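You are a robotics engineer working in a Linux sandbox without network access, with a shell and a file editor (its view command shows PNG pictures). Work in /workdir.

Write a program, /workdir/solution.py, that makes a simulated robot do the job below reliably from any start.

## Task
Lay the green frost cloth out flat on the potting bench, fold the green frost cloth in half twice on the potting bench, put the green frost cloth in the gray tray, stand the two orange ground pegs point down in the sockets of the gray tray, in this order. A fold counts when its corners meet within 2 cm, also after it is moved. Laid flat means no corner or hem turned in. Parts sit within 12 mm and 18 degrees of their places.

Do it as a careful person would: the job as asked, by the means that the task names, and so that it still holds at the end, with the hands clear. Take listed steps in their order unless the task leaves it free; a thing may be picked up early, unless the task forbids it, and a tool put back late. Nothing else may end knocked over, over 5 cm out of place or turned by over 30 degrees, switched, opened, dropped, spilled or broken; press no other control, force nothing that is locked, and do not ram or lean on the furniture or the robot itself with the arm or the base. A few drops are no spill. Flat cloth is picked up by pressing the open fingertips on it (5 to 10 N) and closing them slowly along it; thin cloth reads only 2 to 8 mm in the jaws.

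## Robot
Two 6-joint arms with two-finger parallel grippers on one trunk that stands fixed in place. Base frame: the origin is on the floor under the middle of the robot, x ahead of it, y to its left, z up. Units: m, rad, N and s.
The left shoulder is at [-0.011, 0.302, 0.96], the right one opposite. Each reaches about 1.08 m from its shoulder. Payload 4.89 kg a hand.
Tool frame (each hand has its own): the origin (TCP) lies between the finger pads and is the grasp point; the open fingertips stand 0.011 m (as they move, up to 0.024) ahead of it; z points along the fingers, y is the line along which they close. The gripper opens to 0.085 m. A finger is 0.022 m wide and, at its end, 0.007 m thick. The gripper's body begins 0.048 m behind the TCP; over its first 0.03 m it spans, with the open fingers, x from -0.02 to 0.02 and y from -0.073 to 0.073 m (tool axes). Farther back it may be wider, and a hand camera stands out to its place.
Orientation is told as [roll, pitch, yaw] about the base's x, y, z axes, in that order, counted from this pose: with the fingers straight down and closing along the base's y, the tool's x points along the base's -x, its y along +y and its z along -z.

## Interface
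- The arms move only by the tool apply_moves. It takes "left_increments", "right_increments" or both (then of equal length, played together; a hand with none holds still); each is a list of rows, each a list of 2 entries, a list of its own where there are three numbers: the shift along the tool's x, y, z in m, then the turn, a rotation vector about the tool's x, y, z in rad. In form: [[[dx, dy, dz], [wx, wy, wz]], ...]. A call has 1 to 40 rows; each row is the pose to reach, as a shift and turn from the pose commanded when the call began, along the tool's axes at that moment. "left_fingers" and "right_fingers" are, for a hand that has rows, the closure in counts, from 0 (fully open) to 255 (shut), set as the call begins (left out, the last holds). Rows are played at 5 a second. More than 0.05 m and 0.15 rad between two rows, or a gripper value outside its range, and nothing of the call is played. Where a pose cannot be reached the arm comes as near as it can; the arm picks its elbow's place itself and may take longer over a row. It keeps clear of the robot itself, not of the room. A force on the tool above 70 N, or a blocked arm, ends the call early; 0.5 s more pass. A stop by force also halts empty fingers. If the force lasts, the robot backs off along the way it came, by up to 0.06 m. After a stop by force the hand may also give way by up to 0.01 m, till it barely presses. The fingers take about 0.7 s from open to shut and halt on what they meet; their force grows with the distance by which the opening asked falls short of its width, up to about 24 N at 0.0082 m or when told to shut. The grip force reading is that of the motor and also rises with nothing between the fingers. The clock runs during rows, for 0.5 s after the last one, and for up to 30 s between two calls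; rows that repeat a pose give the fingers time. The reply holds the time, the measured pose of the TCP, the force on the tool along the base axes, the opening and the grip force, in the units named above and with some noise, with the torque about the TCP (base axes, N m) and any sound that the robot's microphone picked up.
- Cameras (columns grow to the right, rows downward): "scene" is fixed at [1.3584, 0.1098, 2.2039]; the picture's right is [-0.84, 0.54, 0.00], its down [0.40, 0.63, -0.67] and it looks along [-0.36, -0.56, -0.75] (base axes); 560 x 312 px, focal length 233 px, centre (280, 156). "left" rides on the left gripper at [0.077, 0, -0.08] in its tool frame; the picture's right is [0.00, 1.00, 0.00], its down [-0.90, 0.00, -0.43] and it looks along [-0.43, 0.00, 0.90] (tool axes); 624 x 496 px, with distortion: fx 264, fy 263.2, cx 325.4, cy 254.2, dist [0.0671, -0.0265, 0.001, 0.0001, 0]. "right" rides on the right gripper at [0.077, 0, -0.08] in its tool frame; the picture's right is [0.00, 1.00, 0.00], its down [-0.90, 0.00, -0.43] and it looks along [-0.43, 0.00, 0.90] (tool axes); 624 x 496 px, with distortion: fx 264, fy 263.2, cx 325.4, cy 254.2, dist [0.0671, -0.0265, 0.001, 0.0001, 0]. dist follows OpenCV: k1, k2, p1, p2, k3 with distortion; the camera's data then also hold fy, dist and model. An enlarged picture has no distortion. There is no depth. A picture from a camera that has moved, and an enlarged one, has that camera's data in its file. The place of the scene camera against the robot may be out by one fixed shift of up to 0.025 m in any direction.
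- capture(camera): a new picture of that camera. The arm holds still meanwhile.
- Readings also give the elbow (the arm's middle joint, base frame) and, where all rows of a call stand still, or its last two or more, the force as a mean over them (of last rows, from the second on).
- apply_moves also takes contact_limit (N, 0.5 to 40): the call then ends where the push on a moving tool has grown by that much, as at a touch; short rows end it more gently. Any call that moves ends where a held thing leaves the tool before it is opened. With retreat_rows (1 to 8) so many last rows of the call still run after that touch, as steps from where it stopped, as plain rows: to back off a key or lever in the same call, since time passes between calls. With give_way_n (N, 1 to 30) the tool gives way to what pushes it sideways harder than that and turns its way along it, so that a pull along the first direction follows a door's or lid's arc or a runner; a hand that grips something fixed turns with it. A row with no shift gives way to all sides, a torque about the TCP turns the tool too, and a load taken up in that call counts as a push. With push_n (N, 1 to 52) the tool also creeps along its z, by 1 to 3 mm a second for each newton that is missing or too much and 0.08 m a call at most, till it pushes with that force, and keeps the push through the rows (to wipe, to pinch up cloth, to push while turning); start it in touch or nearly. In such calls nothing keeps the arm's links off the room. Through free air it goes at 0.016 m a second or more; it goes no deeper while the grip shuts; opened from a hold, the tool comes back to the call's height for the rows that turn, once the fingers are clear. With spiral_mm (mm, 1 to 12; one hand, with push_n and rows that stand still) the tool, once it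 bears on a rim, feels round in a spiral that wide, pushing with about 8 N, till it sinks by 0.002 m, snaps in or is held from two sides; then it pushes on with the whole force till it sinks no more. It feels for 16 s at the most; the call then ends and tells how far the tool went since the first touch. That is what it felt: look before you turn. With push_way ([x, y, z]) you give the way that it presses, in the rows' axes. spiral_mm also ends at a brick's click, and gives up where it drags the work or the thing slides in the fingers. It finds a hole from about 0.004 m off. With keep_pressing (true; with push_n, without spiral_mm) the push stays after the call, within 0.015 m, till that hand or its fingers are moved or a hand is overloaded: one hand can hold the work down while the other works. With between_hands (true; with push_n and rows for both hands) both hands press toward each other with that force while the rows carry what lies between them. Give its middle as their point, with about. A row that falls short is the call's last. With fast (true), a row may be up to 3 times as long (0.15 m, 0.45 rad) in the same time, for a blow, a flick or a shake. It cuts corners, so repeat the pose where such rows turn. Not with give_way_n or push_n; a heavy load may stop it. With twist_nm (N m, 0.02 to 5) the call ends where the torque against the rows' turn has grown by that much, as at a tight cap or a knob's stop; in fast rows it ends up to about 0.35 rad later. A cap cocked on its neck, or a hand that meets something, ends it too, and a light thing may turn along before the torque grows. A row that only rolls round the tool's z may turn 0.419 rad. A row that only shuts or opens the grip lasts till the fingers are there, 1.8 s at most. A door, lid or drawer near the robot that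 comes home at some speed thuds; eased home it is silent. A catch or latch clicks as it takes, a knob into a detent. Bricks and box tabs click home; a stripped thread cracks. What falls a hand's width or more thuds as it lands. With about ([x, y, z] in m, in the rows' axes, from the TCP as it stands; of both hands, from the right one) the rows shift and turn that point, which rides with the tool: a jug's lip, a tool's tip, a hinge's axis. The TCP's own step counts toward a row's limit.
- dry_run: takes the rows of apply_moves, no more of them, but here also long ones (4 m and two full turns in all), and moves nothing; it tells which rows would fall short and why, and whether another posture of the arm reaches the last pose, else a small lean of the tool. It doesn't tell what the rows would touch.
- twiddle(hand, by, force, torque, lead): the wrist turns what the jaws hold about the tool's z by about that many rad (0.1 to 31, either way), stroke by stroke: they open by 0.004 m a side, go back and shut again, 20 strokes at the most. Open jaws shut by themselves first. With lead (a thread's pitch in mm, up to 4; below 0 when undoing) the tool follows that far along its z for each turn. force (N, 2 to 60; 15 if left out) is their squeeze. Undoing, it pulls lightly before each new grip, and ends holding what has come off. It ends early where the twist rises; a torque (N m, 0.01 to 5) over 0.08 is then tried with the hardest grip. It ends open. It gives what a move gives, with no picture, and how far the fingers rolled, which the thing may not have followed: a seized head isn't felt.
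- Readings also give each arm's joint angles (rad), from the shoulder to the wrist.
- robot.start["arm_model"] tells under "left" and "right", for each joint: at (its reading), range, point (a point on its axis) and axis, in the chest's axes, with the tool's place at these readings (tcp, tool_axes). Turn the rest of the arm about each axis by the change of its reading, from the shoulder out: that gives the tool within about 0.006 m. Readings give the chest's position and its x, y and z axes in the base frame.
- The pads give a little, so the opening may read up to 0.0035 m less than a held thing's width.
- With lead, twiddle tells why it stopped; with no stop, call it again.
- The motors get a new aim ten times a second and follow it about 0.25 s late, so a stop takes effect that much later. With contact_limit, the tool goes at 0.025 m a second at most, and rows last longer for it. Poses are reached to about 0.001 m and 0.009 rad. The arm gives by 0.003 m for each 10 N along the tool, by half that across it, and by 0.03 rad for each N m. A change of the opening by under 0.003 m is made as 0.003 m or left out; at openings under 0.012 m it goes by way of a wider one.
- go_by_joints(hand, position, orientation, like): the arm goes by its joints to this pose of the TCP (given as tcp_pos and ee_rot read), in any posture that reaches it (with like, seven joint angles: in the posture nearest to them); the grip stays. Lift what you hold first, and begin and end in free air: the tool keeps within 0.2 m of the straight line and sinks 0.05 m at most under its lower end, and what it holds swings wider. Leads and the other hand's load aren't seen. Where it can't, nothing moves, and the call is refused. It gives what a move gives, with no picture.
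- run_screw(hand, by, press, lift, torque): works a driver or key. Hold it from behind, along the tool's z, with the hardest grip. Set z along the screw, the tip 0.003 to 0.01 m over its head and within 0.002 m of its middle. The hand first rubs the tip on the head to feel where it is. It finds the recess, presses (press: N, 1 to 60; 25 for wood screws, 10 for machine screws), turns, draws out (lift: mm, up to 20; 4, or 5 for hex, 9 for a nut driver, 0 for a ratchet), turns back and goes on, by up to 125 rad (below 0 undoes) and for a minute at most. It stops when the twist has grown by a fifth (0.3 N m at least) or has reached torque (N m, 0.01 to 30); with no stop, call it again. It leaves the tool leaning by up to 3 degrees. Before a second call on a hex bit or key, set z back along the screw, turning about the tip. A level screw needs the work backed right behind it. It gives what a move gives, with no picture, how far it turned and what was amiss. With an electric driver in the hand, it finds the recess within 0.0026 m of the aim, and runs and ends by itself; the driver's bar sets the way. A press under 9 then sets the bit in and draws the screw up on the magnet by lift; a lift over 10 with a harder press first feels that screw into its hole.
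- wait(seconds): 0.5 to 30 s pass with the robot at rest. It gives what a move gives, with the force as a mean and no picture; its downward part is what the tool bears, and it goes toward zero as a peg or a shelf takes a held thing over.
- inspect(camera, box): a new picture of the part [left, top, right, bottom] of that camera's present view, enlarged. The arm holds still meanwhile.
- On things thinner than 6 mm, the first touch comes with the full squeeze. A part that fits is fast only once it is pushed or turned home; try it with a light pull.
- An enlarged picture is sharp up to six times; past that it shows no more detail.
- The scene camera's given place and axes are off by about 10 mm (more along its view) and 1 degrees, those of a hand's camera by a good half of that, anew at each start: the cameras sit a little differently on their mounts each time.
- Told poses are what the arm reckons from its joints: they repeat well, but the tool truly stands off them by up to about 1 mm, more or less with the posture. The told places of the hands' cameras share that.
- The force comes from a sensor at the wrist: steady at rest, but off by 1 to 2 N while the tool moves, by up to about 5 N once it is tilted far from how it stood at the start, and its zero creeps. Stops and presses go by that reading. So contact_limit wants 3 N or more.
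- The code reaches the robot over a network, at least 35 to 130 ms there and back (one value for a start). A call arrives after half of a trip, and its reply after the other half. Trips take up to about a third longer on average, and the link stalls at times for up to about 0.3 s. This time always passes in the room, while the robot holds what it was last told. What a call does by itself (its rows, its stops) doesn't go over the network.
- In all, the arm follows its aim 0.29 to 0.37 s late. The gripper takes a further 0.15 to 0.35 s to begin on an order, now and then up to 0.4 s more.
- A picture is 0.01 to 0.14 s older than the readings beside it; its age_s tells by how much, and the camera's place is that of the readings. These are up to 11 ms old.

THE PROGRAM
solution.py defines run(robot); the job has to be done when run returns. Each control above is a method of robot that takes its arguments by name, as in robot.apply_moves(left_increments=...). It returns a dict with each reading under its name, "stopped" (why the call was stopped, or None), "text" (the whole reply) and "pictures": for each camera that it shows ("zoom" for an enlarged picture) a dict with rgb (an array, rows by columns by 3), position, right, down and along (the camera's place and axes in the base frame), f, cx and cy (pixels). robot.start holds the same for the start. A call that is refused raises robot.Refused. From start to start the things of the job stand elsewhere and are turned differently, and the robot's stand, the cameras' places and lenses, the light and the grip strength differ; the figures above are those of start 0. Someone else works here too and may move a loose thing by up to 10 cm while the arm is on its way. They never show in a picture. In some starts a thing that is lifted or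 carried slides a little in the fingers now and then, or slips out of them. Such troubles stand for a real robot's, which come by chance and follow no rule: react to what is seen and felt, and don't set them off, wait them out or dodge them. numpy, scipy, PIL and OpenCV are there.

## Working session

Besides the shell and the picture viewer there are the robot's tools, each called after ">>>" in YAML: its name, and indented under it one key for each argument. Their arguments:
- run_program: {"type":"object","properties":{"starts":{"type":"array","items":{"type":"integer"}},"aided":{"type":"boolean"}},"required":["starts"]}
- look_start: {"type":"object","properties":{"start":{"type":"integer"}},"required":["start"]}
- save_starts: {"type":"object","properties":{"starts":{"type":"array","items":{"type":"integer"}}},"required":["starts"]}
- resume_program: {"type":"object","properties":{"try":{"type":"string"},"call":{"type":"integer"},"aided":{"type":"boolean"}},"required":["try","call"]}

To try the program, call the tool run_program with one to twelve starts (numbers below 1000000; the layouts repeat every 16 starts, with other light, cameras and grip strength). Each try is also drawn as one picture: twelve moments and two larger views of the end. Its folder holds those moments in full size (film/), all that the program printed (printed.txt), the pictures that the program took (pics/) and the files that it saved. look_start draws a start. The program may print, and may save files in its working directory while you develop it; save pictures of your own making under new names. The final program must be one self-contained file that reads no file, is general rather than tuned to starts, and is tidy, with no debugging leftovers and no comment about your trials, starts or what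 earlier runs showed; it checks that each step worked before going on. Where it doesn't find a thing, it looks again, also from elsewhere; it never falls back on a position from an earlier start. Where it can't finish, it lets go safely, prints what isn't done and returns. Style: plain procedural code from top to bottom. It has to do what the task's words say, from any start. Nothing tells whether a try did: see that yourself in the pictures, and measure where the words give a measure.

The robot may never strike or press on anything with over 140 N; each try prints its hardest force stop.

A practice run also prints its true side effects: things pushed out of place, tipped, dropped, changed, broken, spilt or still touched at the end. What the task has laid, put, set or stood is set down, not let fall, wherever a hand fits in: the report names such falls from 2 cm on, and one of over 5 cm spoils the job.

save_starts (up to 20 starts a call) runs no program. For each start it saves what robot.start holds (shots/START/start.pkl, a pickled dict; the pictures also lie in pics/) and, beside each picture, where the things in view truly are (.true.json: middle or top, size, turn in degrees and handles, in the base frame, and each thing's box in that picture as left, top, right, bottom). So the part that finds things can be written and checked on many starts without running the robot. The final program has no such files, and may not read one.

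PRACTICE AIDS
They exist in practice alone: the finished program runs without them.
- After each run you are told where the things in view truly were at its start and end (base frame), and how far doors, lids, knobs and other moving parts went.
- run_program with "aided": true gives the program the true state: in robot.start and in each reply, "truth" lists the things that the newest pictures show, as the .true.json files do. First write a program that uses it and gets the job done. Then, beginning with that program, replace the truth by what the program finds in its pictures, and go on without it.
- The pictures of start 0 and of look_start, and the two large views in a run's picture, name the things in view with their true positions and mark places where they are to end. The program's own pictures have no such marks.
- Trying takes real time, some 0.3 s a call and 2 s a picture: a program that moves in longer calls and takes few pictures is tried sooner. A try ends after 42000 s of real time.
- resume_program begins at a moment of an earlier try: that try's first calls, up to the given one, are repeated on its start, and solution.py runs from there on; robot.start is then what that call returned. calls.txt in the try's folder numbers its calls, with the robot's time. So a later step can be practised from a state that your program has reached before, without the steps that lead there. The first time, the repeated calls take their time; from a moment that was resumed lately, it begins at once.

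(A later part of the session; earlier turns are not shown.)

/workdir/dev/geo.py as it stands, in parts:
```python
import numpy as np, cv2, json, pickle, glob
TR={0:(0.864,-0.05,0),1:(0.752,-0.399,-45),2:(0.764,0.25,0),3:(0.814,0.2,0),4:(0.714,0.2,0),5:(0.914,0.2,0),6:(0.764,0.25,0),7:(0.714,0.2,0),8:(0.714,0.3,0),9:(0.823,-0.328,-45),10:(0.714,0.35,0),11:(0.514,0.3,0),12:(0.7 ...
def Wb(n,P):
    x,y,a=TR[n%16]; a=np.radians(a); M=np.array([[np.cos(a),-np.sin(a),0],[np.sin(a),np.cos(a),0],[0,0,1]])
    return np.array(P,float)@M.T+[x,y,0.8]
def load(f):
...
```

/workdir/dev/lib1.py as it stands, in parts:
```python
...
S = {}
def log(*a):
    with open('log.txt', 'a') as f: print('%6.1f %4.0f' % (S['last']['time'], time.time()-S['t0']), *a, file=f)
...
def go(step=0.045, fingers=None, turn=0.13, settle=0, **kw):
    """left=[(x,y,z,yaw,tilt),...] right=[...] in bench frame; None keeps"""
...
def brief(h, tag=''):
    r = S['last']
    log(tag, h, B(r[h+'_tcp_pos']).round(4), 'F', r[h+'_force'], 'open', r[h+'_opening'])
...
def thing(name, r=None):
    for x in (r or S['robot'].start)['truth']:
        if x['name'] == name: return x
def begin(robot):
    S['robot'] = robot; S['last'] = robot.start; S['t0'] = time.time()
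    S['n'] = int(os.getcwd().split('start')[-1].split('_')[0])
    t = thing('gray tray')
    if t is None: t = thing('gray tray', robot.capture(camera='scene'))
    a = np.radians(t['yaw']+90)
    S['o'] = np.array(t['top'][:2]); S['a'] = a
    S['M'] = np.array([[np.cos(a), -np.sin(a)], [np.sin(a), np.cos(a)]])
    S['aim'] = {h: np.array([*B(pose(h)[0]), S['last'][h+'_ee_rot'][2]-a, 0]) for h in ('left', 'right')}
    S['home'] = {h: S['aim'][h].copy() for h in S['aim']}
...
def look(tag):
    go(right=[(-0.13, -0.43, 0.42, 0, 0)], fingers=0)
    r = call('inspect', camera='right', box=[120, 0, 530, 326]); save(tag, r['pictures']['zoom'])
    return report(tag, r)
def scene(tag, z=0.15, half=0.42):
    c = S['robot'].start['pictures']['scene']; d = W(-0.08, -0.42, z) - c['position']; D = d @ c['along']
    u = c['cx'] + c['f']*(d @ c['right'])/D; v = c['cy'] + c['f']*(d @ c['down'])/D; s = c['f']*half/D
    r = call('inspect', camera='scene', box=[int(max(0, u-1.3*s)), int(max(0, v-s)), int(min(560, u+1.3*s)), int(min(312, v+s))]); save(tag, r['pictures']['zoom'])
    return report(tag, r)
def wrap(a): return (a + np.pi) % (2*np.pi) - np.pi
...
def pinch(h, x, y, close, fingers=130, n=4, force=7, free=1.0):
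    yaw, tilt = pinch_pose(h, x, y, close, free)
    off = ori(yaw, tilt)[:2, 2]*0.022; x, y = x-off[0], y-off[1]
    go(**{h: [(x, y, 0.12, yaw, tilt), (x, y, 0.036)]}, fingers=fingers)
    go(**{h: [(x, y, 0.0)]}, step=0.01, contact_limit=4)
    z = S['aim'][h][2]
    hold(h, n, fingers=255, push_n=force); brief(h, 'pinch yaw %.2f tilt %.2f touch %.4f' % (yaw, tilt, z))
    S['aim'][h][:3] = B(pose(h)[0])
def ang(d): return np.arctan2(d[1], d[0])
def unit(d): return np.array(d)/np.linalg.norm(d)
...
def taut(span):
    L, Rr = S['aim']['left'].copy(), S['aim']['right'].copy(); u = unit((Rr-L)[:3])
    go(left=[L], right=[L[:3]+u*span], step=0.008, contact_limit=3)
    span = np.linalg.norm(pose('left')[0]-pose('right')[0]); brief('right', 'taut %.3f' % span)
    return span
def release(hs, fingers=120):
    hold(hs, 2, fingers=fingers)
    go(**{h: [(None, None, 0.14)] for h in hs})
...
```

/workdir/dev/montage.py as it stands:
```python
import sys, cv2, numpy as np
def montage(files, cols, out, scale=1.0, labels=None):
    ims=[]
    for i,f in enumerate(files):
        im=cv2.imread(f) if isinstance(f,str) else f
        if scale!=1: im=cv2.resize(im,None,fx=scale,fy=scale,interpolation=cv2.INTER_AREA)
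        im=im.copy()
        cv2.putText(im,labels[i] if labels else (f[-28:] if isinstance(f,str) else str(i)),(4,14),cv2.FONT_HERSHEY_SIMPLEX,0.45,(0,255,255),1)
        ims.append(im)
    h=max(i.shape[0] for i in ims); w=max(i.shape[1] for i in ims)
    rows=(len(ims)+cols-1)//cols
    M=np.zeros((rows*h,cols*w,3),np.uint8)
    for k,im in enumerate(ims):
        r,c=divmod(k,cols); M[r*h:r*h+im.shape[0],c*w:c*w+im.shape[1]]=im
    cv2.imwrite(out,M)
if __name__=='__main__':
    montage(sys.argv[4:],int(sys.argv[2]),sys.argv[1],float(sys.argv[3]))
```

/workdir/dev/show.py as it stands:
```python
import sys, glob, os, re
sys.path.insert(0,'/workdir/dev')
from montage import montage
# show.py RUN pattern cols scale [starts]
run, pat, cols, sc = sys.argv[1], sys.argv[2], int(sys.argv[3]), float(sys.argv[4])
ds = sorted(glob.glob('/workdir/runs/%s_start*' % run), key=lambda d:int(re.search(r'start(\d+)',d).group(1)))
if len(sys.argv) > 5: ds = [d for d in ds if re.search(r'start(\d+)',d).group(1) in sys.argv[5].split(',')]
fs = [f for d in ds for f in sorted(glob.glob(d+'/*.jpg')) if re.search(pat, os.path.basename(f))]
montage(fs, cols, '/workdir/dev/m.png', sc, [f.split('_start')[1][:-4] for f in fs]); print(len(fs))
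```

View /workdir/start0/pics/000_scene.png

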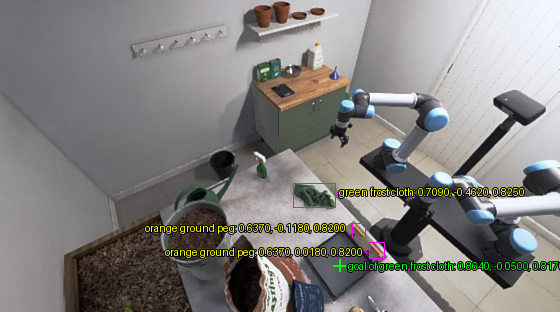

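```bash
cd /workdir; cat runs/006_start7/log.txt; python3 dev/show.py 006 '.' 3 0.8 7; cat start0/pics/000_scene.true.json 2>/dev/null | head -c 3000; cat shots/0/pics/000_scene.true.json | head -c 3000
```

```text
   3.8    4 start open 0.23 top 0.88 [[-160, -291, 1], [-243, -390, 6], [-54, -513, 1], [-19, -364, 1]] sides [0.159, 0.129, 0.226, 0.153] 
  10.8   29 pinch yaw -0.12 tilt -0.00 touch 0.0267 right [-0.219  -0.3925  0.0267] F [-2.2, -0.9, 8.7] open 0.0011
  27.1   93 kite open 0.35 top 0.843 [[-178, -492, 3], [-169, -256, 1], [-121, -532, 1], [-21, -655, 12]] sides [0.226, 0.236, 0.28, 0.159] 
  34.5  114 pinch yaw -1.22 tilt -0.00 touch 0.0258 right [-0.0295 -0.6323  0.0257] F [-1.0, -0.2, 7.1] open 0.0015
  41.9  156 pinch yaw -1.22 tilt -0.00 touch 0.0247 left [-0.1612 -0.279   0.0283] F [0.2, -2.5, 7.5] open 0.0015
  47.5  180 taut 0.530 right [ 3.000e-04 -7.317e-01  3.205e-01] F [-0.5, 0.8, -0.4] open 0.0015
  49.4  191 tent open 0.15 top 1.12 [[99, -337, 59], [145, -100, 319], [153, -406, 38], [149, -674, 294]] sides [0.414, 0.355, 0.416, 0.371] 
  59.6  235 tri open 0.5 top 0.834 [[31, -400, 1], [-218, -178, 32], [44, -486, 2], [-249, -710, 1]] sides [0.418, 0.335, 0.405, 0.369] 
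  70.2  274 pinch yaw -0.11 tilt -0.00 touch 0.0252 right [ 0.0214 -0.4835  0.0257] F [-0.7, -0.5, 7.0] open 0.0029
  76.6  305 taut 0.377 right [ 5.000e-04 -5.879e-01  3.998e-01] F [-0.3, -0.7, 0.4] open 0.0024
  76.6  306 sheet open 0.11 top 1.19 [[17, -523, 311], [-16, -186, 388], [-14, -602, 385], [33, -559, 44]] sides [0.27, 0.347, 0.416, 0.347] 
  94.9  358 flat open 0.39 top 0.832 [[-158, -521, 9], [-237, -195, 14], [-224, -610, 13], [99, -557, 6]] sides [0.26, 0.335, 0.415, 0.327] 
6
{"time_s": 0.0, "things": [{"name": "green frost cloth", "centre": [0.709, -0.462, 0.825], "corners": [[0.822, -0.528, 0.829], [0.64, -0.33, 0.81], [0.603, -0.456, 0.816], [0.76, -0.623, 0.819]], "top_z": 0.891, "own_corners": [[0.666, -0.348, 0.801], [0.603, -0.456, 0.816], [0.807, -0.57, 0.801], [0.782, -0.418, 0.804]], "lies_open": 0.2, "box": [293, 183, 335, 207]}, {"name": "potting bench", "top": [1.11, 0.11, 0.8], "size": [2.04, 1.02], "yaw": -90.0}, {"name": "gray tray", "top": [0.864, -0.05, 0.817], "size": [0.24, 0.28], "yaw": -90.0}, {"name": "orange ground peg", "centre": [0.637, 0.018, 0.82], "size": [0.026, 0.014, 0.096], "yaw": 180.0, "tilt": 90, "foot_top_z": [0.813, 0.827], "box": [369, 242, 384, 258]}, {"name": "orange ground peg", "centre": [0.637, -0.118, 0.82], "size": [0.026, 0.014, 0.096], "yaw": 0.0, "tilt": 90, "foot_top_z": [0.813, 0.827], "box": [352, 223, 365, 237]}]}
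```

View /workdir/dev/m.png

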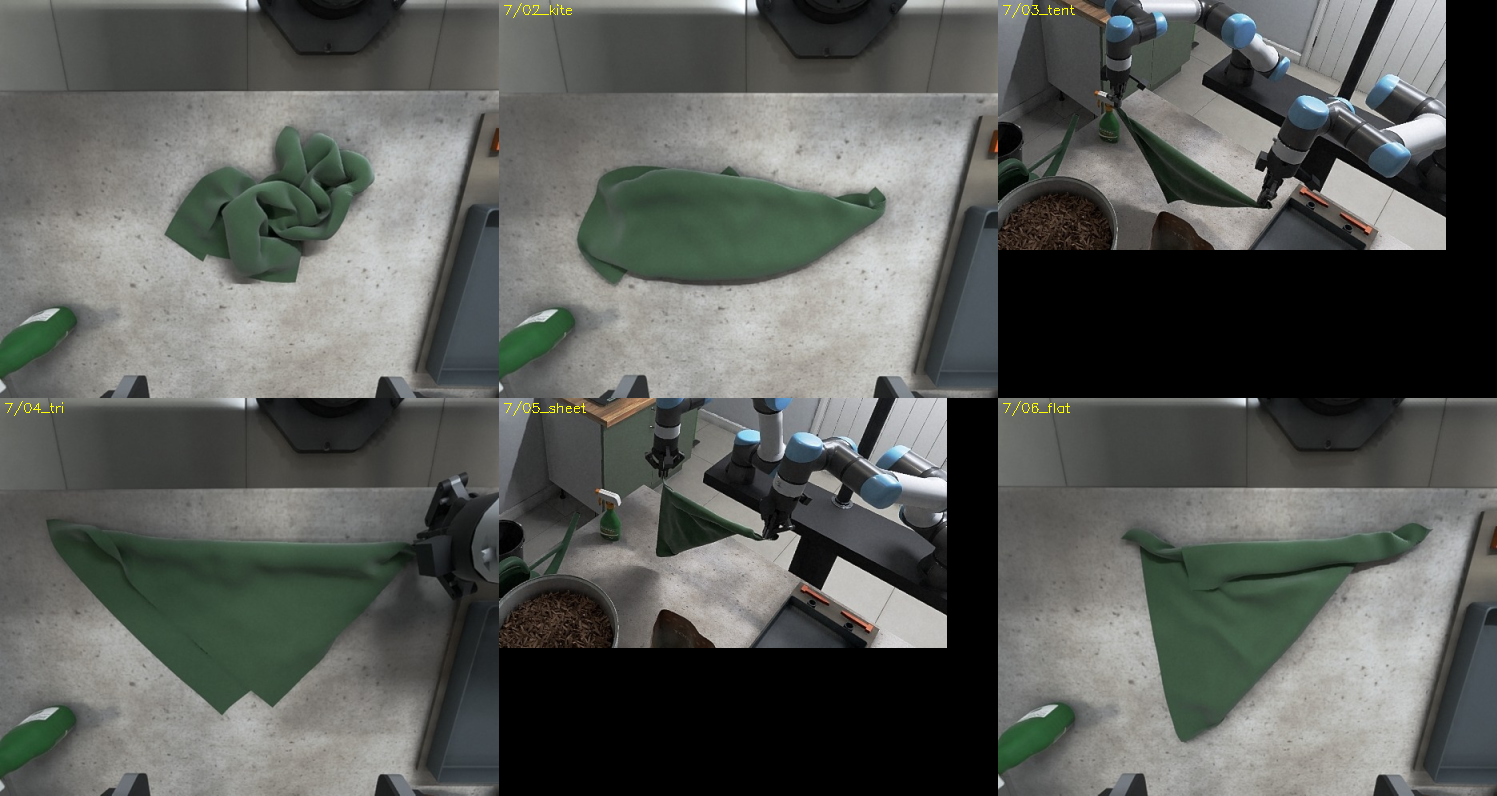

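```bash
cd /workdir; cat runs/006_start7/calls.txt | cut -c1-150; cat runs/006_start7/printed.txt | head; ls runs/006_start7/film runs/006_start7/pics | head -40; cat dev/montage.py
```

```text
1 2.1 s apply_moves
2 3.8 s apply_moves
3 3.9 s inspect
4 6.6 s apply_moves
5 8.1 s apply_moves
6 10.8 s apply_moves
7 16.1 s apply_moves
8 21.8 s apply_moves
9 23.5 s apply_moves
10 24.8 s apply_moves
11 27.1 s apply_moves
12 27.2 s inspect
13 30.3 s apply_moves
14 31.8 s apply_moves
15 34.5 s apply_moves
16 38.0 s apply_moves
17 39.6 s apply_moves
18 41.9 s apply_moves
19 44.4 s apply_moves
20 47.5 s apply_moves
21 49.4 s apply_moves
22 49.5 s inspect
23 53.7 s apply_moves
24 55.4 s apply_moves
25 56.7 s apply_moves
26 59.6 s apply_moves
27 59.7 s inspect
28 62.4 s apply_moves
29 63.9 s apply_moves
30 70.2 s apply_moves
31 75.2 s apply_moves
32 76.6 s apply_moves
33 76.7 s inspect
34 79.2 s apply_moves
35 84.1 s apply_moves
36 85.8 s apply_moves
37 87.1 s apply_moves
38 90.4 s apply_moves
39 94.9 s apply_moves
40 95.0 s inspect
runs/006_start7/film:
00_0s.png
01_7s.png
02_22s.png
03_27s.png
04_34s.png
05_40s.png
06_54s.png
07_60s.png
08_70s.png
09_77s.png
10_90s.png
11_95s.png

runs/006_start7/pics:
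000_left.json
000_left.png
000_right.json
000_right.png
000_scene.json
000_scene.png
003_zoom.json
003_zoom.png
016_zoom.json
016_zoom.png
029_zoom.json
029_zoom.png
036_zoom.json
036_zoom.png
044_zoom.json
044_zoom.png
053_zoom.json
053_zoom.png
import sys, cv2, numpy as np
def montage(files, cols, out, scale=1.0, labels=None):
    ims=[]
    for i,f in enumerate(files):
        im=cv2.imread(f) if isinstance(f,str) else f
        if scale!=1: im=cv2.resize(im,None,fx=scale,fy=scale,interpolation=cv2.INTER_AREA)
        im=im.copy()
        cv2.putText(im,labels[i] if labels else (f[-28:] if isinstance(f,str) else str(i)),(4,14),cv2.FONT_HERSHEY_SIMPLEX,0.45,(0,255,255),1)
        ims.append(im)
    h=max(i.shape[0] for i in ims); w=max(i.shape[1] for i in ims)
    rows=(len(ims)+cols-1)//cols
    M=np.zeros((rows*h,cols*w,3),np.uint8)
    for k,im in enumerate(ims):
        r,c=divmod(k,cols); M[r*h:r*h+im.shape[0],c*w:c*w+im.shape[1]]=im
    cv2.imwrite(out,M)
if __name__=='__main__':
    montage(sys.argv[4:],int(sys.argv[2]),sys.argv[1],float(sys.argv[3]))
```

```bash
cd /workdir; python3 - <<'E'
s=open('dev/lib1.py').read()
a=s.index("    t = thing('gray tray')\n"); b=s.index("    S['M'] = np.array")
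s=s[:a]+"""    TR={0:(0.864,-0.05,0),1:(0.752,-0.399,-45),2:(0.764,0.25,0),3:(0.814,0.2,0),4:(0.714,0.2,0),5:(0.914,0.2,0),6:(0.764,0.25,0),7:(0.714,0.2,0),8:(0.714,0.3,0),9:(0.823,-0.328,-45),10:(0.714,0.35,0),11:(0.514,0.3,0),12:(0.714,0.3,0),13:(0.814,0.15,0),14:(0.864,0.25,0),15:(0.664,0.25,0)}
    t = TR[S['n'] % 16]; a = np.radians(t[2])
    S['o'] = np.array(t[:2]); S['a'] = a
"""+s[b:]
s=s.replace("S['n'] = int(os.getcwd().split('start')[-1].split('_')[0])","import re; S['n'] = int((re.findall(r'start(\\d+)', os.getcwd()) or ['7'])[-1])")
s=s.replace("c = S['robot'].start['pictures']['scene']; d =","c = S.setdefault('sc', S['robot'].start.get('pictures', {}).get('scene') or S['robot'].capture(camera='scene')['pictures']['scene']); d =")
s=s.replace("    c = S.setdefault('sc', S['robot'].start.get('pictures', {}).get('scene') or S['robot'].capture(camera='scene')['pictures']['scene']); d =","    if 'sc' not in S: S['sc'] = (S['robot'].start.get('pictures') or {}).get('scene') or S['robot'].capture(camera='scene')['pictures']['scene']\n    c = S['sc']; d =")
s=s.replace("S['robot'] = robot; S['last'] = robot.start; S['t0'] = time.time()","S['robot'] = robot; S['last'] = robot.start if 'left_tcp_pos' in robot.start else robot.wait(seconds=0.5); S['t0'] = time.time()")
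open('dev/lib1.py','w').write(s)
E
cat > dev/e6.py <<'E'
def corner(h, k, d, s=0.016, fingers=130):
    g = k[:2] + s*d
    pinch(h, g[0], g[1], ang(d), fingers=fingers)
def run(robot):
    begin(robot)
    log(os.getcwd(), list(robot.start.keys()))
    k = look('tri')
    i = 0
    d = unit(unit((k[1]-k[i])[:2]) + unit((k[3]-k[i])[:2]))
    corner('right', k[i], d)
    log(S['aim'])
    size = 0.36; z = 0.47
    go(left=[(None, None, 0.15), (0.0, -0.23, z, -0.785)], right=[(None, None, 0.15), (0.0, -0.23-size+0.07, z, 0.785 if S['aim']['right'][3] > -0.785 else -2.356)])
    span = taut(size+0.01)
    scene('sheet', 0.2)
    yl, yr = -0.25, -0.25-span+0.006
    def both(way, **kw): return go(left=[(x, yl, z) for x, z in way], right=[(x, yr, z) for x, z in way], **kw)
    both([(0.28, 0.47)], settle=2)
    scene('far', 0.2)
    both([(0.15, 0.36), (-0.225, 0.04)], step=0.03)
    scene('laid', 0.0)
    release(['left', 'right'])
    go(left=[(None, None, 0.3), (-0.2, 0.15, 0.35, 0, 0)], fingers=0)
    k = look('flat')
E
cat dev/lib1.py dev/e6.py > solution.py
```

```text
(no output)
```

>>> resume_program:
  try: "006_start7"
  call: 26
  aided: true

```text
start 7: the program ran to its end; ended at 93 s after 18 calls; force stops 0; side effects: none; picture: runs/007_start7/film.png
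truly, at the start (base frame, m): green frost cloth middle [0.577, -0.203, 0.823], its own corners [[0.554, -0.091, 0.801], [0.471, -0.19, 0.806], [0.66, -0.313, 0.801], [0.695, -0.164, 0.801]], 23% lying open; gray tray top [0.714, 0.2, 0.817], turned -90.0 degrees; orange ground peg middle [0.487, 0.268, 0.82], turned 180.0 degrees; orange ground peg middle [0.487, 0.132, 0.82], turned 0.0 degrees; frost kit board middle [0.662, 0.2, 0.806], turned -90.0 degrees; gray tray middle [0.701, 0.2, 0.838], turned -90.0 degrees; small spray bottle middle [0.77, -0.585, 0.912], turned 110.0 degrees
truly, at the end (base frame, m): green frost cloth middle [0.66, -0.164, 0.804], its own corners [[0.488, -0.373, 0.801], [0.474, -0.023, 0.813], [0.822, -0.154, 0.802], [0.928, -0.254, 0.809]], 68% lying open; gray tray top [0.714, 0.2, 0.817], turned -90.0 degrees; orange ground peg middle [0.487, 0.268, 0.82], turned 180.0 degrees; orange ground peg middle [0.487, 0.132, 0.82], turned 0.0 degrees; frost kit board middle [0.662, 0.2, 0.806], turned -90.0 degrees; gray tray middle [0.701, 0.2, 0.838], turned -90.0 degrees; potting scoop middle [0.705, 0.497, 0.821], turned -79.0 degrees
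truly, parts that move: small spray bottle trigger turns from 0 (shut) to 20 (open) degrees: -0 at the start, -0 to -0 on the way, -0 at the end
```

```bash
cd /workdir; cat runs/007_start7/log.txt; python3 dev/show.py 007 '.' 3 0.8 7
```

```text
  59.6    0 /workdir/runs/007_start7 ['stopped', 'text', 'time', 'left_tcp_pos', 'left_ee_rot', 'left_force', 'left_ft_torque', 'left_opening', 'left_grasp_force', 'left_joint angles', 'left_elbow', 'right_tcp_pos', 'right_ee_rot', 'right_force', 'right_ft_torque', 'right_opening', 'right_grasp_force', 'right_joint angles', 'right_elbow', "right joints allow a turn about the tool's z of", 'chest position', 'chest axes', 'truth', 'pictures', 'arm_model']
  60.5    4 tri open 0.5 top 0.834 [[31, -400, 1], [-218, -178, 32], [44, -486, 2], [-249, -710, 1]] sides [0.418, 0.335, 0.405, 0.369] 
  68.2   35 pinch yaw 1.62 tilt -0.00 touch 0.0238 right [ 0.0144 -0.4008  0.0258] F [-2.8, 0.6, 6.9] open 0.002
  68.2   35 {'left': array([-0.219 , -0.2095,  0.0393, -1.213 ,  0.    ]), 'right': array([ 1.44000000e-02, -4.00800000e-01,  2.58000000e-02,  1.62482926e+00,
       -2.22044605e-16])}
  74.1   64 taut 0.322 right [ 0.0009 -0.5534  0.4697] F [-0.3, 2.1, 0.0] open 0.0011
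  74.1   66 sheet open 0.1 top 1.258 [[-1, -555, 444], [-18, -205, 458], [-10, -337, 108], [-1, -465, 2]] sides [0.451, 0.351, 0.374, 0.166] 
  77.3   80 far open 0.1 top 1.27 [[295, -569, 452], [284, -229, 442], [300, -363, 113], [306, -496, 16]] sides [0.442, 0.34, 0.356, 0.165] 
  83.3  109 laid open 0.67 top 0.838 [[-227, -570, 15], [-245, -227, 38], [108, -354, 2], [214, -454, 9]] sides [0.456, 0.344, 0.377, 0.146] 
  93.2  126 flat open 0.68 top 0.823 [[-226, -573, 1], [-240, -223, 13], [108, -354, 2], [214, -454, 9]] sides [0.456, 0.35, 0.372, 0.146] 
5
```

View /workdir/dev/m.png

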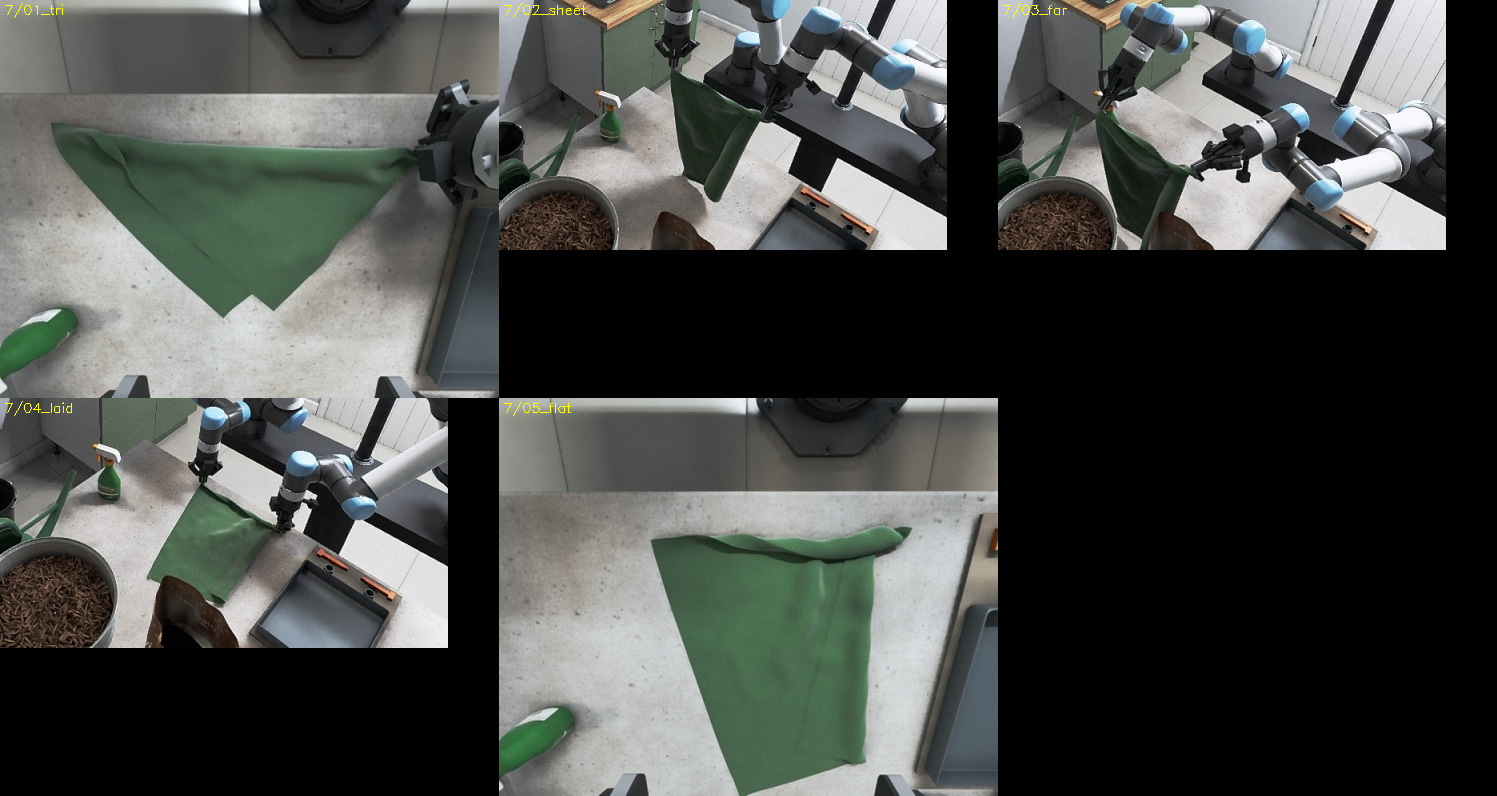

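```bash
cd /workdir
cat > dev/e7.py <<'E'
def run(robot):
    begin(robot)
    k = look('tri')
    for f, fing in ((2, 130), (7, 130), (7, 190), (14, 100)):
        pinch('right', -0.05, -0.44, np.pi/2, fingers=fing, force=f)
        go(right=[(-0.07, None, 0.12)], settle=1)
        brief('right', 'lifted'); scene('lift%d_%d' % (f, fing), 0.05, 0.22)
        go(right=[(-0.045, None, 0.03)])
        release(['right'])
        look('after')
E
cat dev/lib1.py dev/e7.py > solution.py
```

```text
(no output)
```

>>> resume_program:
  try: "006_start7"
  call: 26
  aided: true

```text
start 7: the program ran to its end; ended at 127 s after 43 calls; force stops 0; side effects: frost cloth is still touched; picture: runs/008_start7/film.png
truly, at the start (base frame, m): green frost cloth middle [0.577, -0.203, 0.823], its own corners [[0.554, -0.091, 0.801], [0.471, -0.19, 0.806], [0.66, -0.313, 0.801], [0.695, -0.164, 0.801]], 23% lying open; gray tray top [0.714, 0.2, 0.817], turned -90.0 degrees; orange ground peg middle [0.487, 0.268, 0.82], turned 180.0 degrees; orange ground peg middle [0.487, 0.132, 0.82], turned 0.0 degrees; frost kit board middle [0.662, 0.2, 0.806], turned -90.0 degrees; gray tray middle [0.701, 0.2, 0.838], turned -90.0 degrees; small spray bottle middle [0.77, -0.585, 0.912], turned 110.0 degrees
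truly, at the end (base frame, m): green frost cloth middle [0.577, -0.234, 0.807], its own corners [[0.699, -0.249, 0.803], [0.496, 0.021, 0.832], [0.76, -0.283, 0.802], [0.558, -0.506, 0.801]], 44% lying open; potting bench top [0.96, 0.36, 0.8], turned -90.0 degrees; gray tray top [0.714, 0.2, 0.817], turned -90.0 degrees; orange ground peg middle [0.487, 0.268, 0.82], turned 180.0 degrees; orange ground peg middle [0.487, 0.132, 0.82], turned 0.0 degrees; frost kit board middle [0.662, 0.2, 0.806], turned -90.0 degrees; gray tray middle [0.701, 0.2, 0.838], turned -90.0 degrees
```

```bash
cd /workdir; cat runs/008_start7/log.txt; python3 dev/show.py 008 'lift|after' 4 0.62 7
```

```text
  60.5    3 tri open 0.5 top 0.834 [[31, -400, 1], [-218, -178, 32], [44, -486, 2], [-249, -710, 1]] sides [0.418, 0.335, 0.405, 0.369] 
  71.1   37 pinch yaw 0.00 tilt -0.00 touch 0.0248 right [-0.0496 -0.4399  0.0269] F [0.3, -0.3, 1.6] open 0.0029
  72.6   45 lifted right [-0.0704 -0.4401  0.1196] F [0.1, 0.1, -0.5] open 0.0029
  72.6   46 lift2_130 open 0.44 top 0.91 [[2, -419, 65], [-218, -178, 32], [45, -485, 2], [-243, -690, 24]] sides [0.368, 0.328, 0.405, 0.354] 
  79.2   71 after open 0.47 top 0.834 [[27, -390, 1], [-218, -178, 32], [45, -485, 2], [-243, -690, 23]] sides [0.404, 0.325, 0.405, 0.354] 
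  85.5   94 pinch yaw 0.00 tilt -0.00 touch 0.0246 right [-0.0495 -0.4383  0.0261] F [-1.6, 2.9, 7.1] open 0.0024
  87.0  102 lifted right [-0.0702 -0.439   0.1168] F [-0.9, 0.8, -0.7] open 0.0024
  87.0  102 lift7_130 open 0.43 top 0.916 [[-12, -449, 53], [-218, -178, 32], [45, -485, 2], [-178, -709, 1]] sides [0.313, 0.341, 0.405, 0.316] 
  93.5  127 after open 0.45 top 0.837 [[-23, -454, 3], [-218, -178, 32], [45, -485, 2], [-178, -709, 1]] sides [0.298, 0.339, 0.405, 0.316] 
 103.8  186 pinch yaw 0.00 tilt -0.00 touch 0.0272 right [-0.0504 -0.4391  0.0264] F [-1.6, 2.5, 7.7] open 0.0033
 105.3  193 lifted right [-0.0691 -0.4392  0.1174] F [-0.1, -0.3, -0.6] open 0.0033
 105.3  194 lift7_190 open 0.43 top 0.911 [[6, -423, 58], [-218, -178, 32], [45, -485, 2], [-160, -707, 1]] sides [0.334, 0.333, 0.405, 0.302] 
 112.1  219 after open 0.47 top 0.838 [[35, -391, 1], [-218, -178, 32], [45, -485, 2], [-159, -707, 1]] sides [0.371, 0.332, 0.405, 0.301] 
 119.0  247 pinch yaw 0.00 tilt -0.00 touch 0.0229 right [-0.0489 -0.4375  0.0261] F [-2.5, 4.6, 14.8] open 0.0024
 120.5  256   short right [-0.071 -0.438  0.113] [-0.07  -0.438  0.12   0.    -0.   ]
 120.5  256 lifted right [-0.0708 -0.4385  0.1132] F [-1.0, 1.2, -0.3] open 0.0024
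 120.5  256 lift14_100 open 0.43 top 0.915 [[-1, -433, 50], [-218, -179, 32], [46, -483, 2], [-157, -706, 1]] sides [0.318, 0.335, 0.404, 0.302] 
 127.2  282 after open 0.44 top 0.837 [[-15, -449, 3], [-218, -179, 32], [46, -483, 2], [-156, -706, 1]] sides [0.293, 0.339, 0.404, 0.301] 
8
```

View /workdir/dev/m.png

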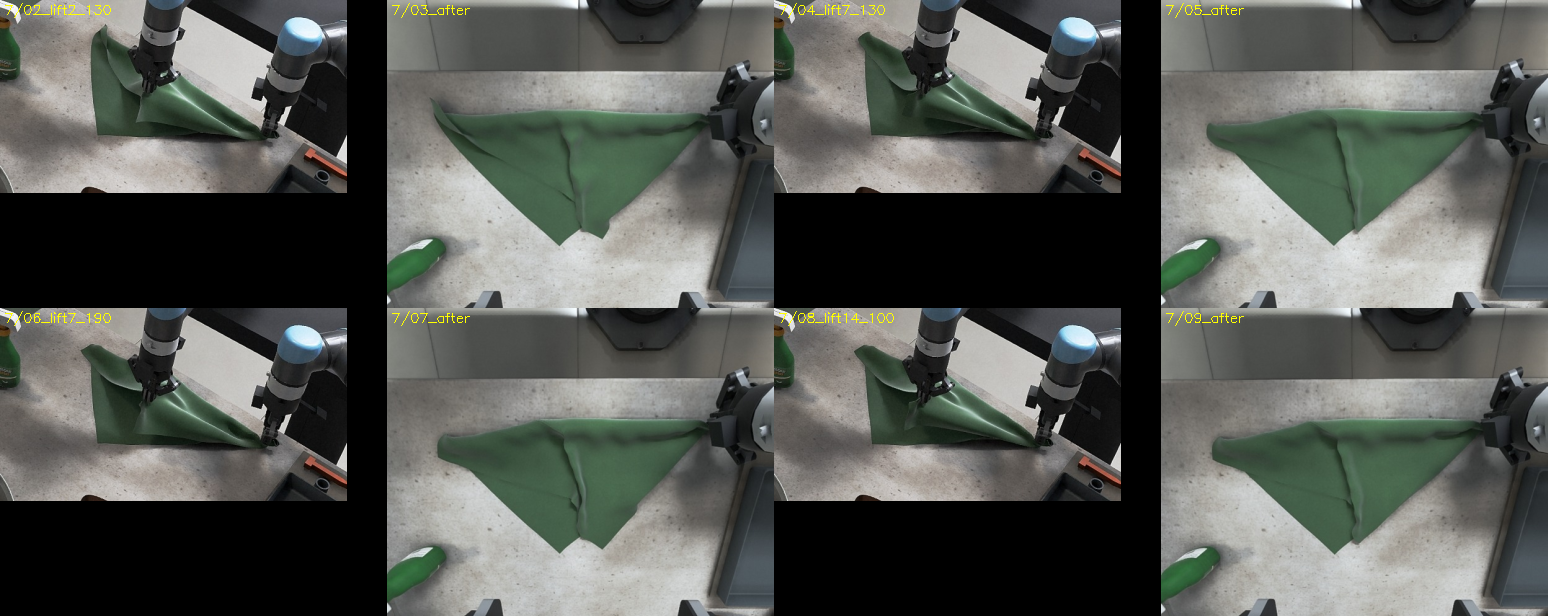

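```bash
cd /workdir
tail -3 runs/007_start7/calls.txt
cat > dev/e8.py <<'E'
def corner(h, k, d, s=0.016, fingers=130):
    g = k[:2] + s*d
    pinch(h, g[0], g[1], ang(d), fingers=fingers)
    return S['aim'][h][3] - ang(d)
def near(a, ref): return ref + wrap(a-ref)
def run(robot):
    begin(robot)
    k = look('s')
    o = corner('right', k[0], unit([0.48, 0.87]))
    go(right=[(None, None, 0.2), (-0.2, -0.5, 0.45), (-0.2, -0.3, 0.2, near(o-0.9, 0)), (-0.2, -0.22, 0.035)])
    release(['right'])
    k = look('anchor')
E
cat dev/lib1.py dev/e8.py > solution.py
cat > dev/e8.py <<'E'
def corner(h, k, d, s=0.016, fingers=130):
    g = k[:2] + s*d
    pinch(h, g[0], g[1], ang(d), fingers=fingers)
    return S['aim'][h][3] - ang(d)
def near(a, ref): return ref + wrap(a-ref)
def run(robot):
    begin(robot)
    k = look('s')
    oL = corner('left', k[0], unit([0.48, 0.87]))
    go(right=[(0.1, -0.6, 0.4)])
    go(left=[(None, None, 0.1), (-0.24, -0.42, 0.1), (-0.1, -0.15, 0.1)])
    k = scene('moved', 0.0)
    oR = corner('right', k[3], unit(unit((k[0]-k[3])[:2]) + unit((k[2]-k[3])[:2])))
    log(S['aim'], oL, oR)
    yL, yR = near(oL-0.785, 0.5), near(oR+0.785, 0)
    go(left=[(None, None, 0.2), (0.0, -0.21, 0.42, yL)], right=[(None, None, 0.2), (0.0, -0.58, 0.42, yR)])
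    span = taut(0.45)
    scene('sheet', 0.2)
    yl, yr = -0.225, -0.225-span+0.006
    def both(way, **kw): return go(left=[(x, yl, z) for x, z in way], right=[(x, yr, z) for x, z in way], **kw)
    both([(0.13, 0.38)], settle=2)
    both([(0.0, 0.28), (-0.32, 0.035)], step=0.03)
    scene('laid', 0.0)
    release(['left', 'right'])
    go(left=[(None, None, 0.3), (-0.2, 0.15, 0.35, 0, 0)], fingers=0)
    k = look('over')
    corner('right', k[2], unit([-1, 1]))
    go(right=[(None, None, 0.045), (0.105, -0.65, 0.045), (None, None, 0.032)], step=0.03); release(['right'])
    k = look('pull1')
    corner('right', k[1], unit([-1, -1]))
    go(right=[(None, None, 0.045), (0.105, -0.22, 0.045), (None, None, 0.032)], step=0.03); release(['right'])
    k = look('pull2')
E
cat dev/lib1.py dev/e8.py > solution.py
```

```text
42 90.8 s apply_moves
43 93.2 s apply_moves
44 93.2 s inspect
```

```bash
cd /workdir; python3 - <<'E'
s=open('dev/e8.py').read()
s=s.replace("(-0.24, -0.42, 0.1), (-0.1, -0.15, 0.1)]","(-0.2, -0.42, 0.12), (-0.18, -0.27, 0.12)]")
s=s.replace("unit(unit((k[0]-k[3])[:2]) + unit((k[2]-k[3])[:2]))","unit(Rot.from_euler('z', -0.785).apply(k[0]-k[3])[:2])")
s=s.replace("    oL = corner('left', k[0], unit([0.48, 0.87]))\n    go(right=[(0.1, -0.6, 0.4)])","    go(right=[(0.0, -0.8, 0.45)])\n    oL = corner('left', k[0], unit([0.48, 0.87]))")
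s=s.replace("(-0.18, -0.27, 0.12)])","(-0.18, -0.27, 0.12)])\n    go(right=[(0.1, -0.55, 0.4)])")
open('dev/e8.py','w').write(s)
E
cat dev/lib1.py dev/e8.py > solution.py
```

```text
(no output)
```

>>> resume_program:
  try: "007_start7"
  call: 43
  aided: true

```text
start 7: the program ran to its end; ended at 190 s after 40 calls; force stops 0; side effects: none; picture: runs/009_start7/film.png
truly, at the start (base frame, m): green frost cloth middle [0.577, -0.203, 0.823], its own corners [[0.554, -0.091, 0.801], [0.471, -0.19, 0.806], [0.66, -0.313, 0.801], [0.695, -0.164, 0.801]], 23% lying open; gray tray top [0.714, 0.2, 0.817], turned -90.0 degrees; orange ground peg middle [0.487, 0.268, 0.82], turned 180.0 degrees; orange ground peg middle [0.487, 0.132, 0.82], turned 0.0 degrees; frost kit board middle [0.662, 0.2, 0.806], turned -90.0 degrees; gray tray middle [0.701, 0.2, 0.838], turned -90.0 degrees; small spray bottle middle [0.77, -0.585, 0.912], turned 110.0 degrees
truly, at the end (base frame, m): green frost cloth middle [0.791, -0.052, 0.814], its own corners [[0.606, -0.195, 0.801], [0.854, -0.008, 0.814], [0.836, -0.113, 0.806], [0.895, -0.118, 0.804]], 30% lying open; potting bench top [0.96, 0.36, 0.8], turned -90.0 degrees; gray tray top [0.714, 0.2, 0.817], turned -90.0 degrees; orange ground peg middle [0.487, 0.268, 0.82], turned 180.0 degrees; orange ground peg middle [0.487, 0.132, 0.82], turned 0.0 degrees; frost kit board middle [0.662, 0.2, 0.806], turned -90.0 degrees; gray tray middle [0.701, 0.2, 0.838], turned -90.0 degrees; potting scoop middle [0.705, 0.497, 0.821], turned -79.0 degrees
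truly, parts that move: small spray bottle trigger turns from 0 (shut) to 20 (open) degrees: -0 at the start, -0 to -0 on the way, -0 at the end
```

```bash
cd /workdir; cat runs/009_start7/log.txt; python3 dev/show.py 009 'mov|sheet|laid|over|pull' 3 0.8 7
```

```text
  94.1    1 s open 0.68 top 0.823 [[-226, -573, 1], [-240, -223, 13], [108, -354, 2], [214, -454, 9]] sides [0.456, 0.35, 0.372, 0.146] 
 109.1   31 pinch yaw -0.50 tilt -0.00 touch 0.0241 left [-0.2173 -0.5583  0.0256] F [1.3, 2.6, 7.6] open 0.0024
 114.8   52 moved open 0.41 top 0.901 [[-179, -271, 90], [-215, -264, 12], [97, -363, 2], [185, -400, 1]] sides [0.396, 0.086, 0.327, 0.095] 
 123.0   82 pinch yaw 0.45 tilt -0.00 touch 0.0243 right [ 0.1783 -0.386   0.0264] F [1.2, -1.0, 6.1] open 0.0
 123.0   82 {'left': array([-1.80000000e-01, -2.70000000e-01,  1.20000000e-01, -5.04165961e-01,
       -2.22044605e-16]), 'right': array([ 1.78300000e-01, -3.86000000e-01,  2.64000000e-02,  4.45210981e-01,
       -2.22044605e-16])} -1.5707963267948954 -1.5707963267948952
 124.2   87   stopped apply_moves stopped in row 3 (right hand): the held thing left the tool; the commanded pose is now the measured one
 130.2  109 taut 0.450 right [ 0.2459 -0.4083  0.1257] F [-0.7, -0.2, 0.1] open 0.0
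 130.2  110 sheet open 0.35 top 0.959 [[-178, -268, 144], [-213, -263, 17], [99, -365, 2], [179, -390, 1]] sides [0.403, 0.132, 0.329, 0.084] 
 137.9  145 laid open 0.32 top 0.842 [[-318, -225, 8], [11, -263, 12], [12, -346, 29], [98, -320, 42]] sides [0.428, 0.331, 0.085, 0.091] 
 149.0  160 over open 0.33 top 0.841 [[-318, -223, -4], [12, -263, 12], [13, -346, 29], [100, -321, 41]] sides [0.432, 0.333, 0.085, 0.091] 
 159.7  202 pinch yaw 0.79 tilt -0.00 touch 0.0256 right [ 0.0029 -0.3356  0.027 ] F [-0.3, -2.9, 6.8] open 0.0044
 168.9  231 pull1 open 0.35 top 0.843 [[-181, -488, 1], [107, -507, 7], [92, -568, 14], [189, -568, 6]] sides [0.379, 0.289, 0.063, 0.097] 
 179.6  283 pinch yaw -0.79 tilt -0.00 touch 0.0296 right [ 0.0962 -0.5178  0.0288] F [-0.8, 0.1, 6.8] open 0.0068
 189.5  327 pull2 open 0.3 top 0.862 [[-108, -395, 1], [140, -208, 14], [122, -313, 6], [181, -318, 4]] sides [0.299, 0.311, 0.107, 0.059] 
6
```

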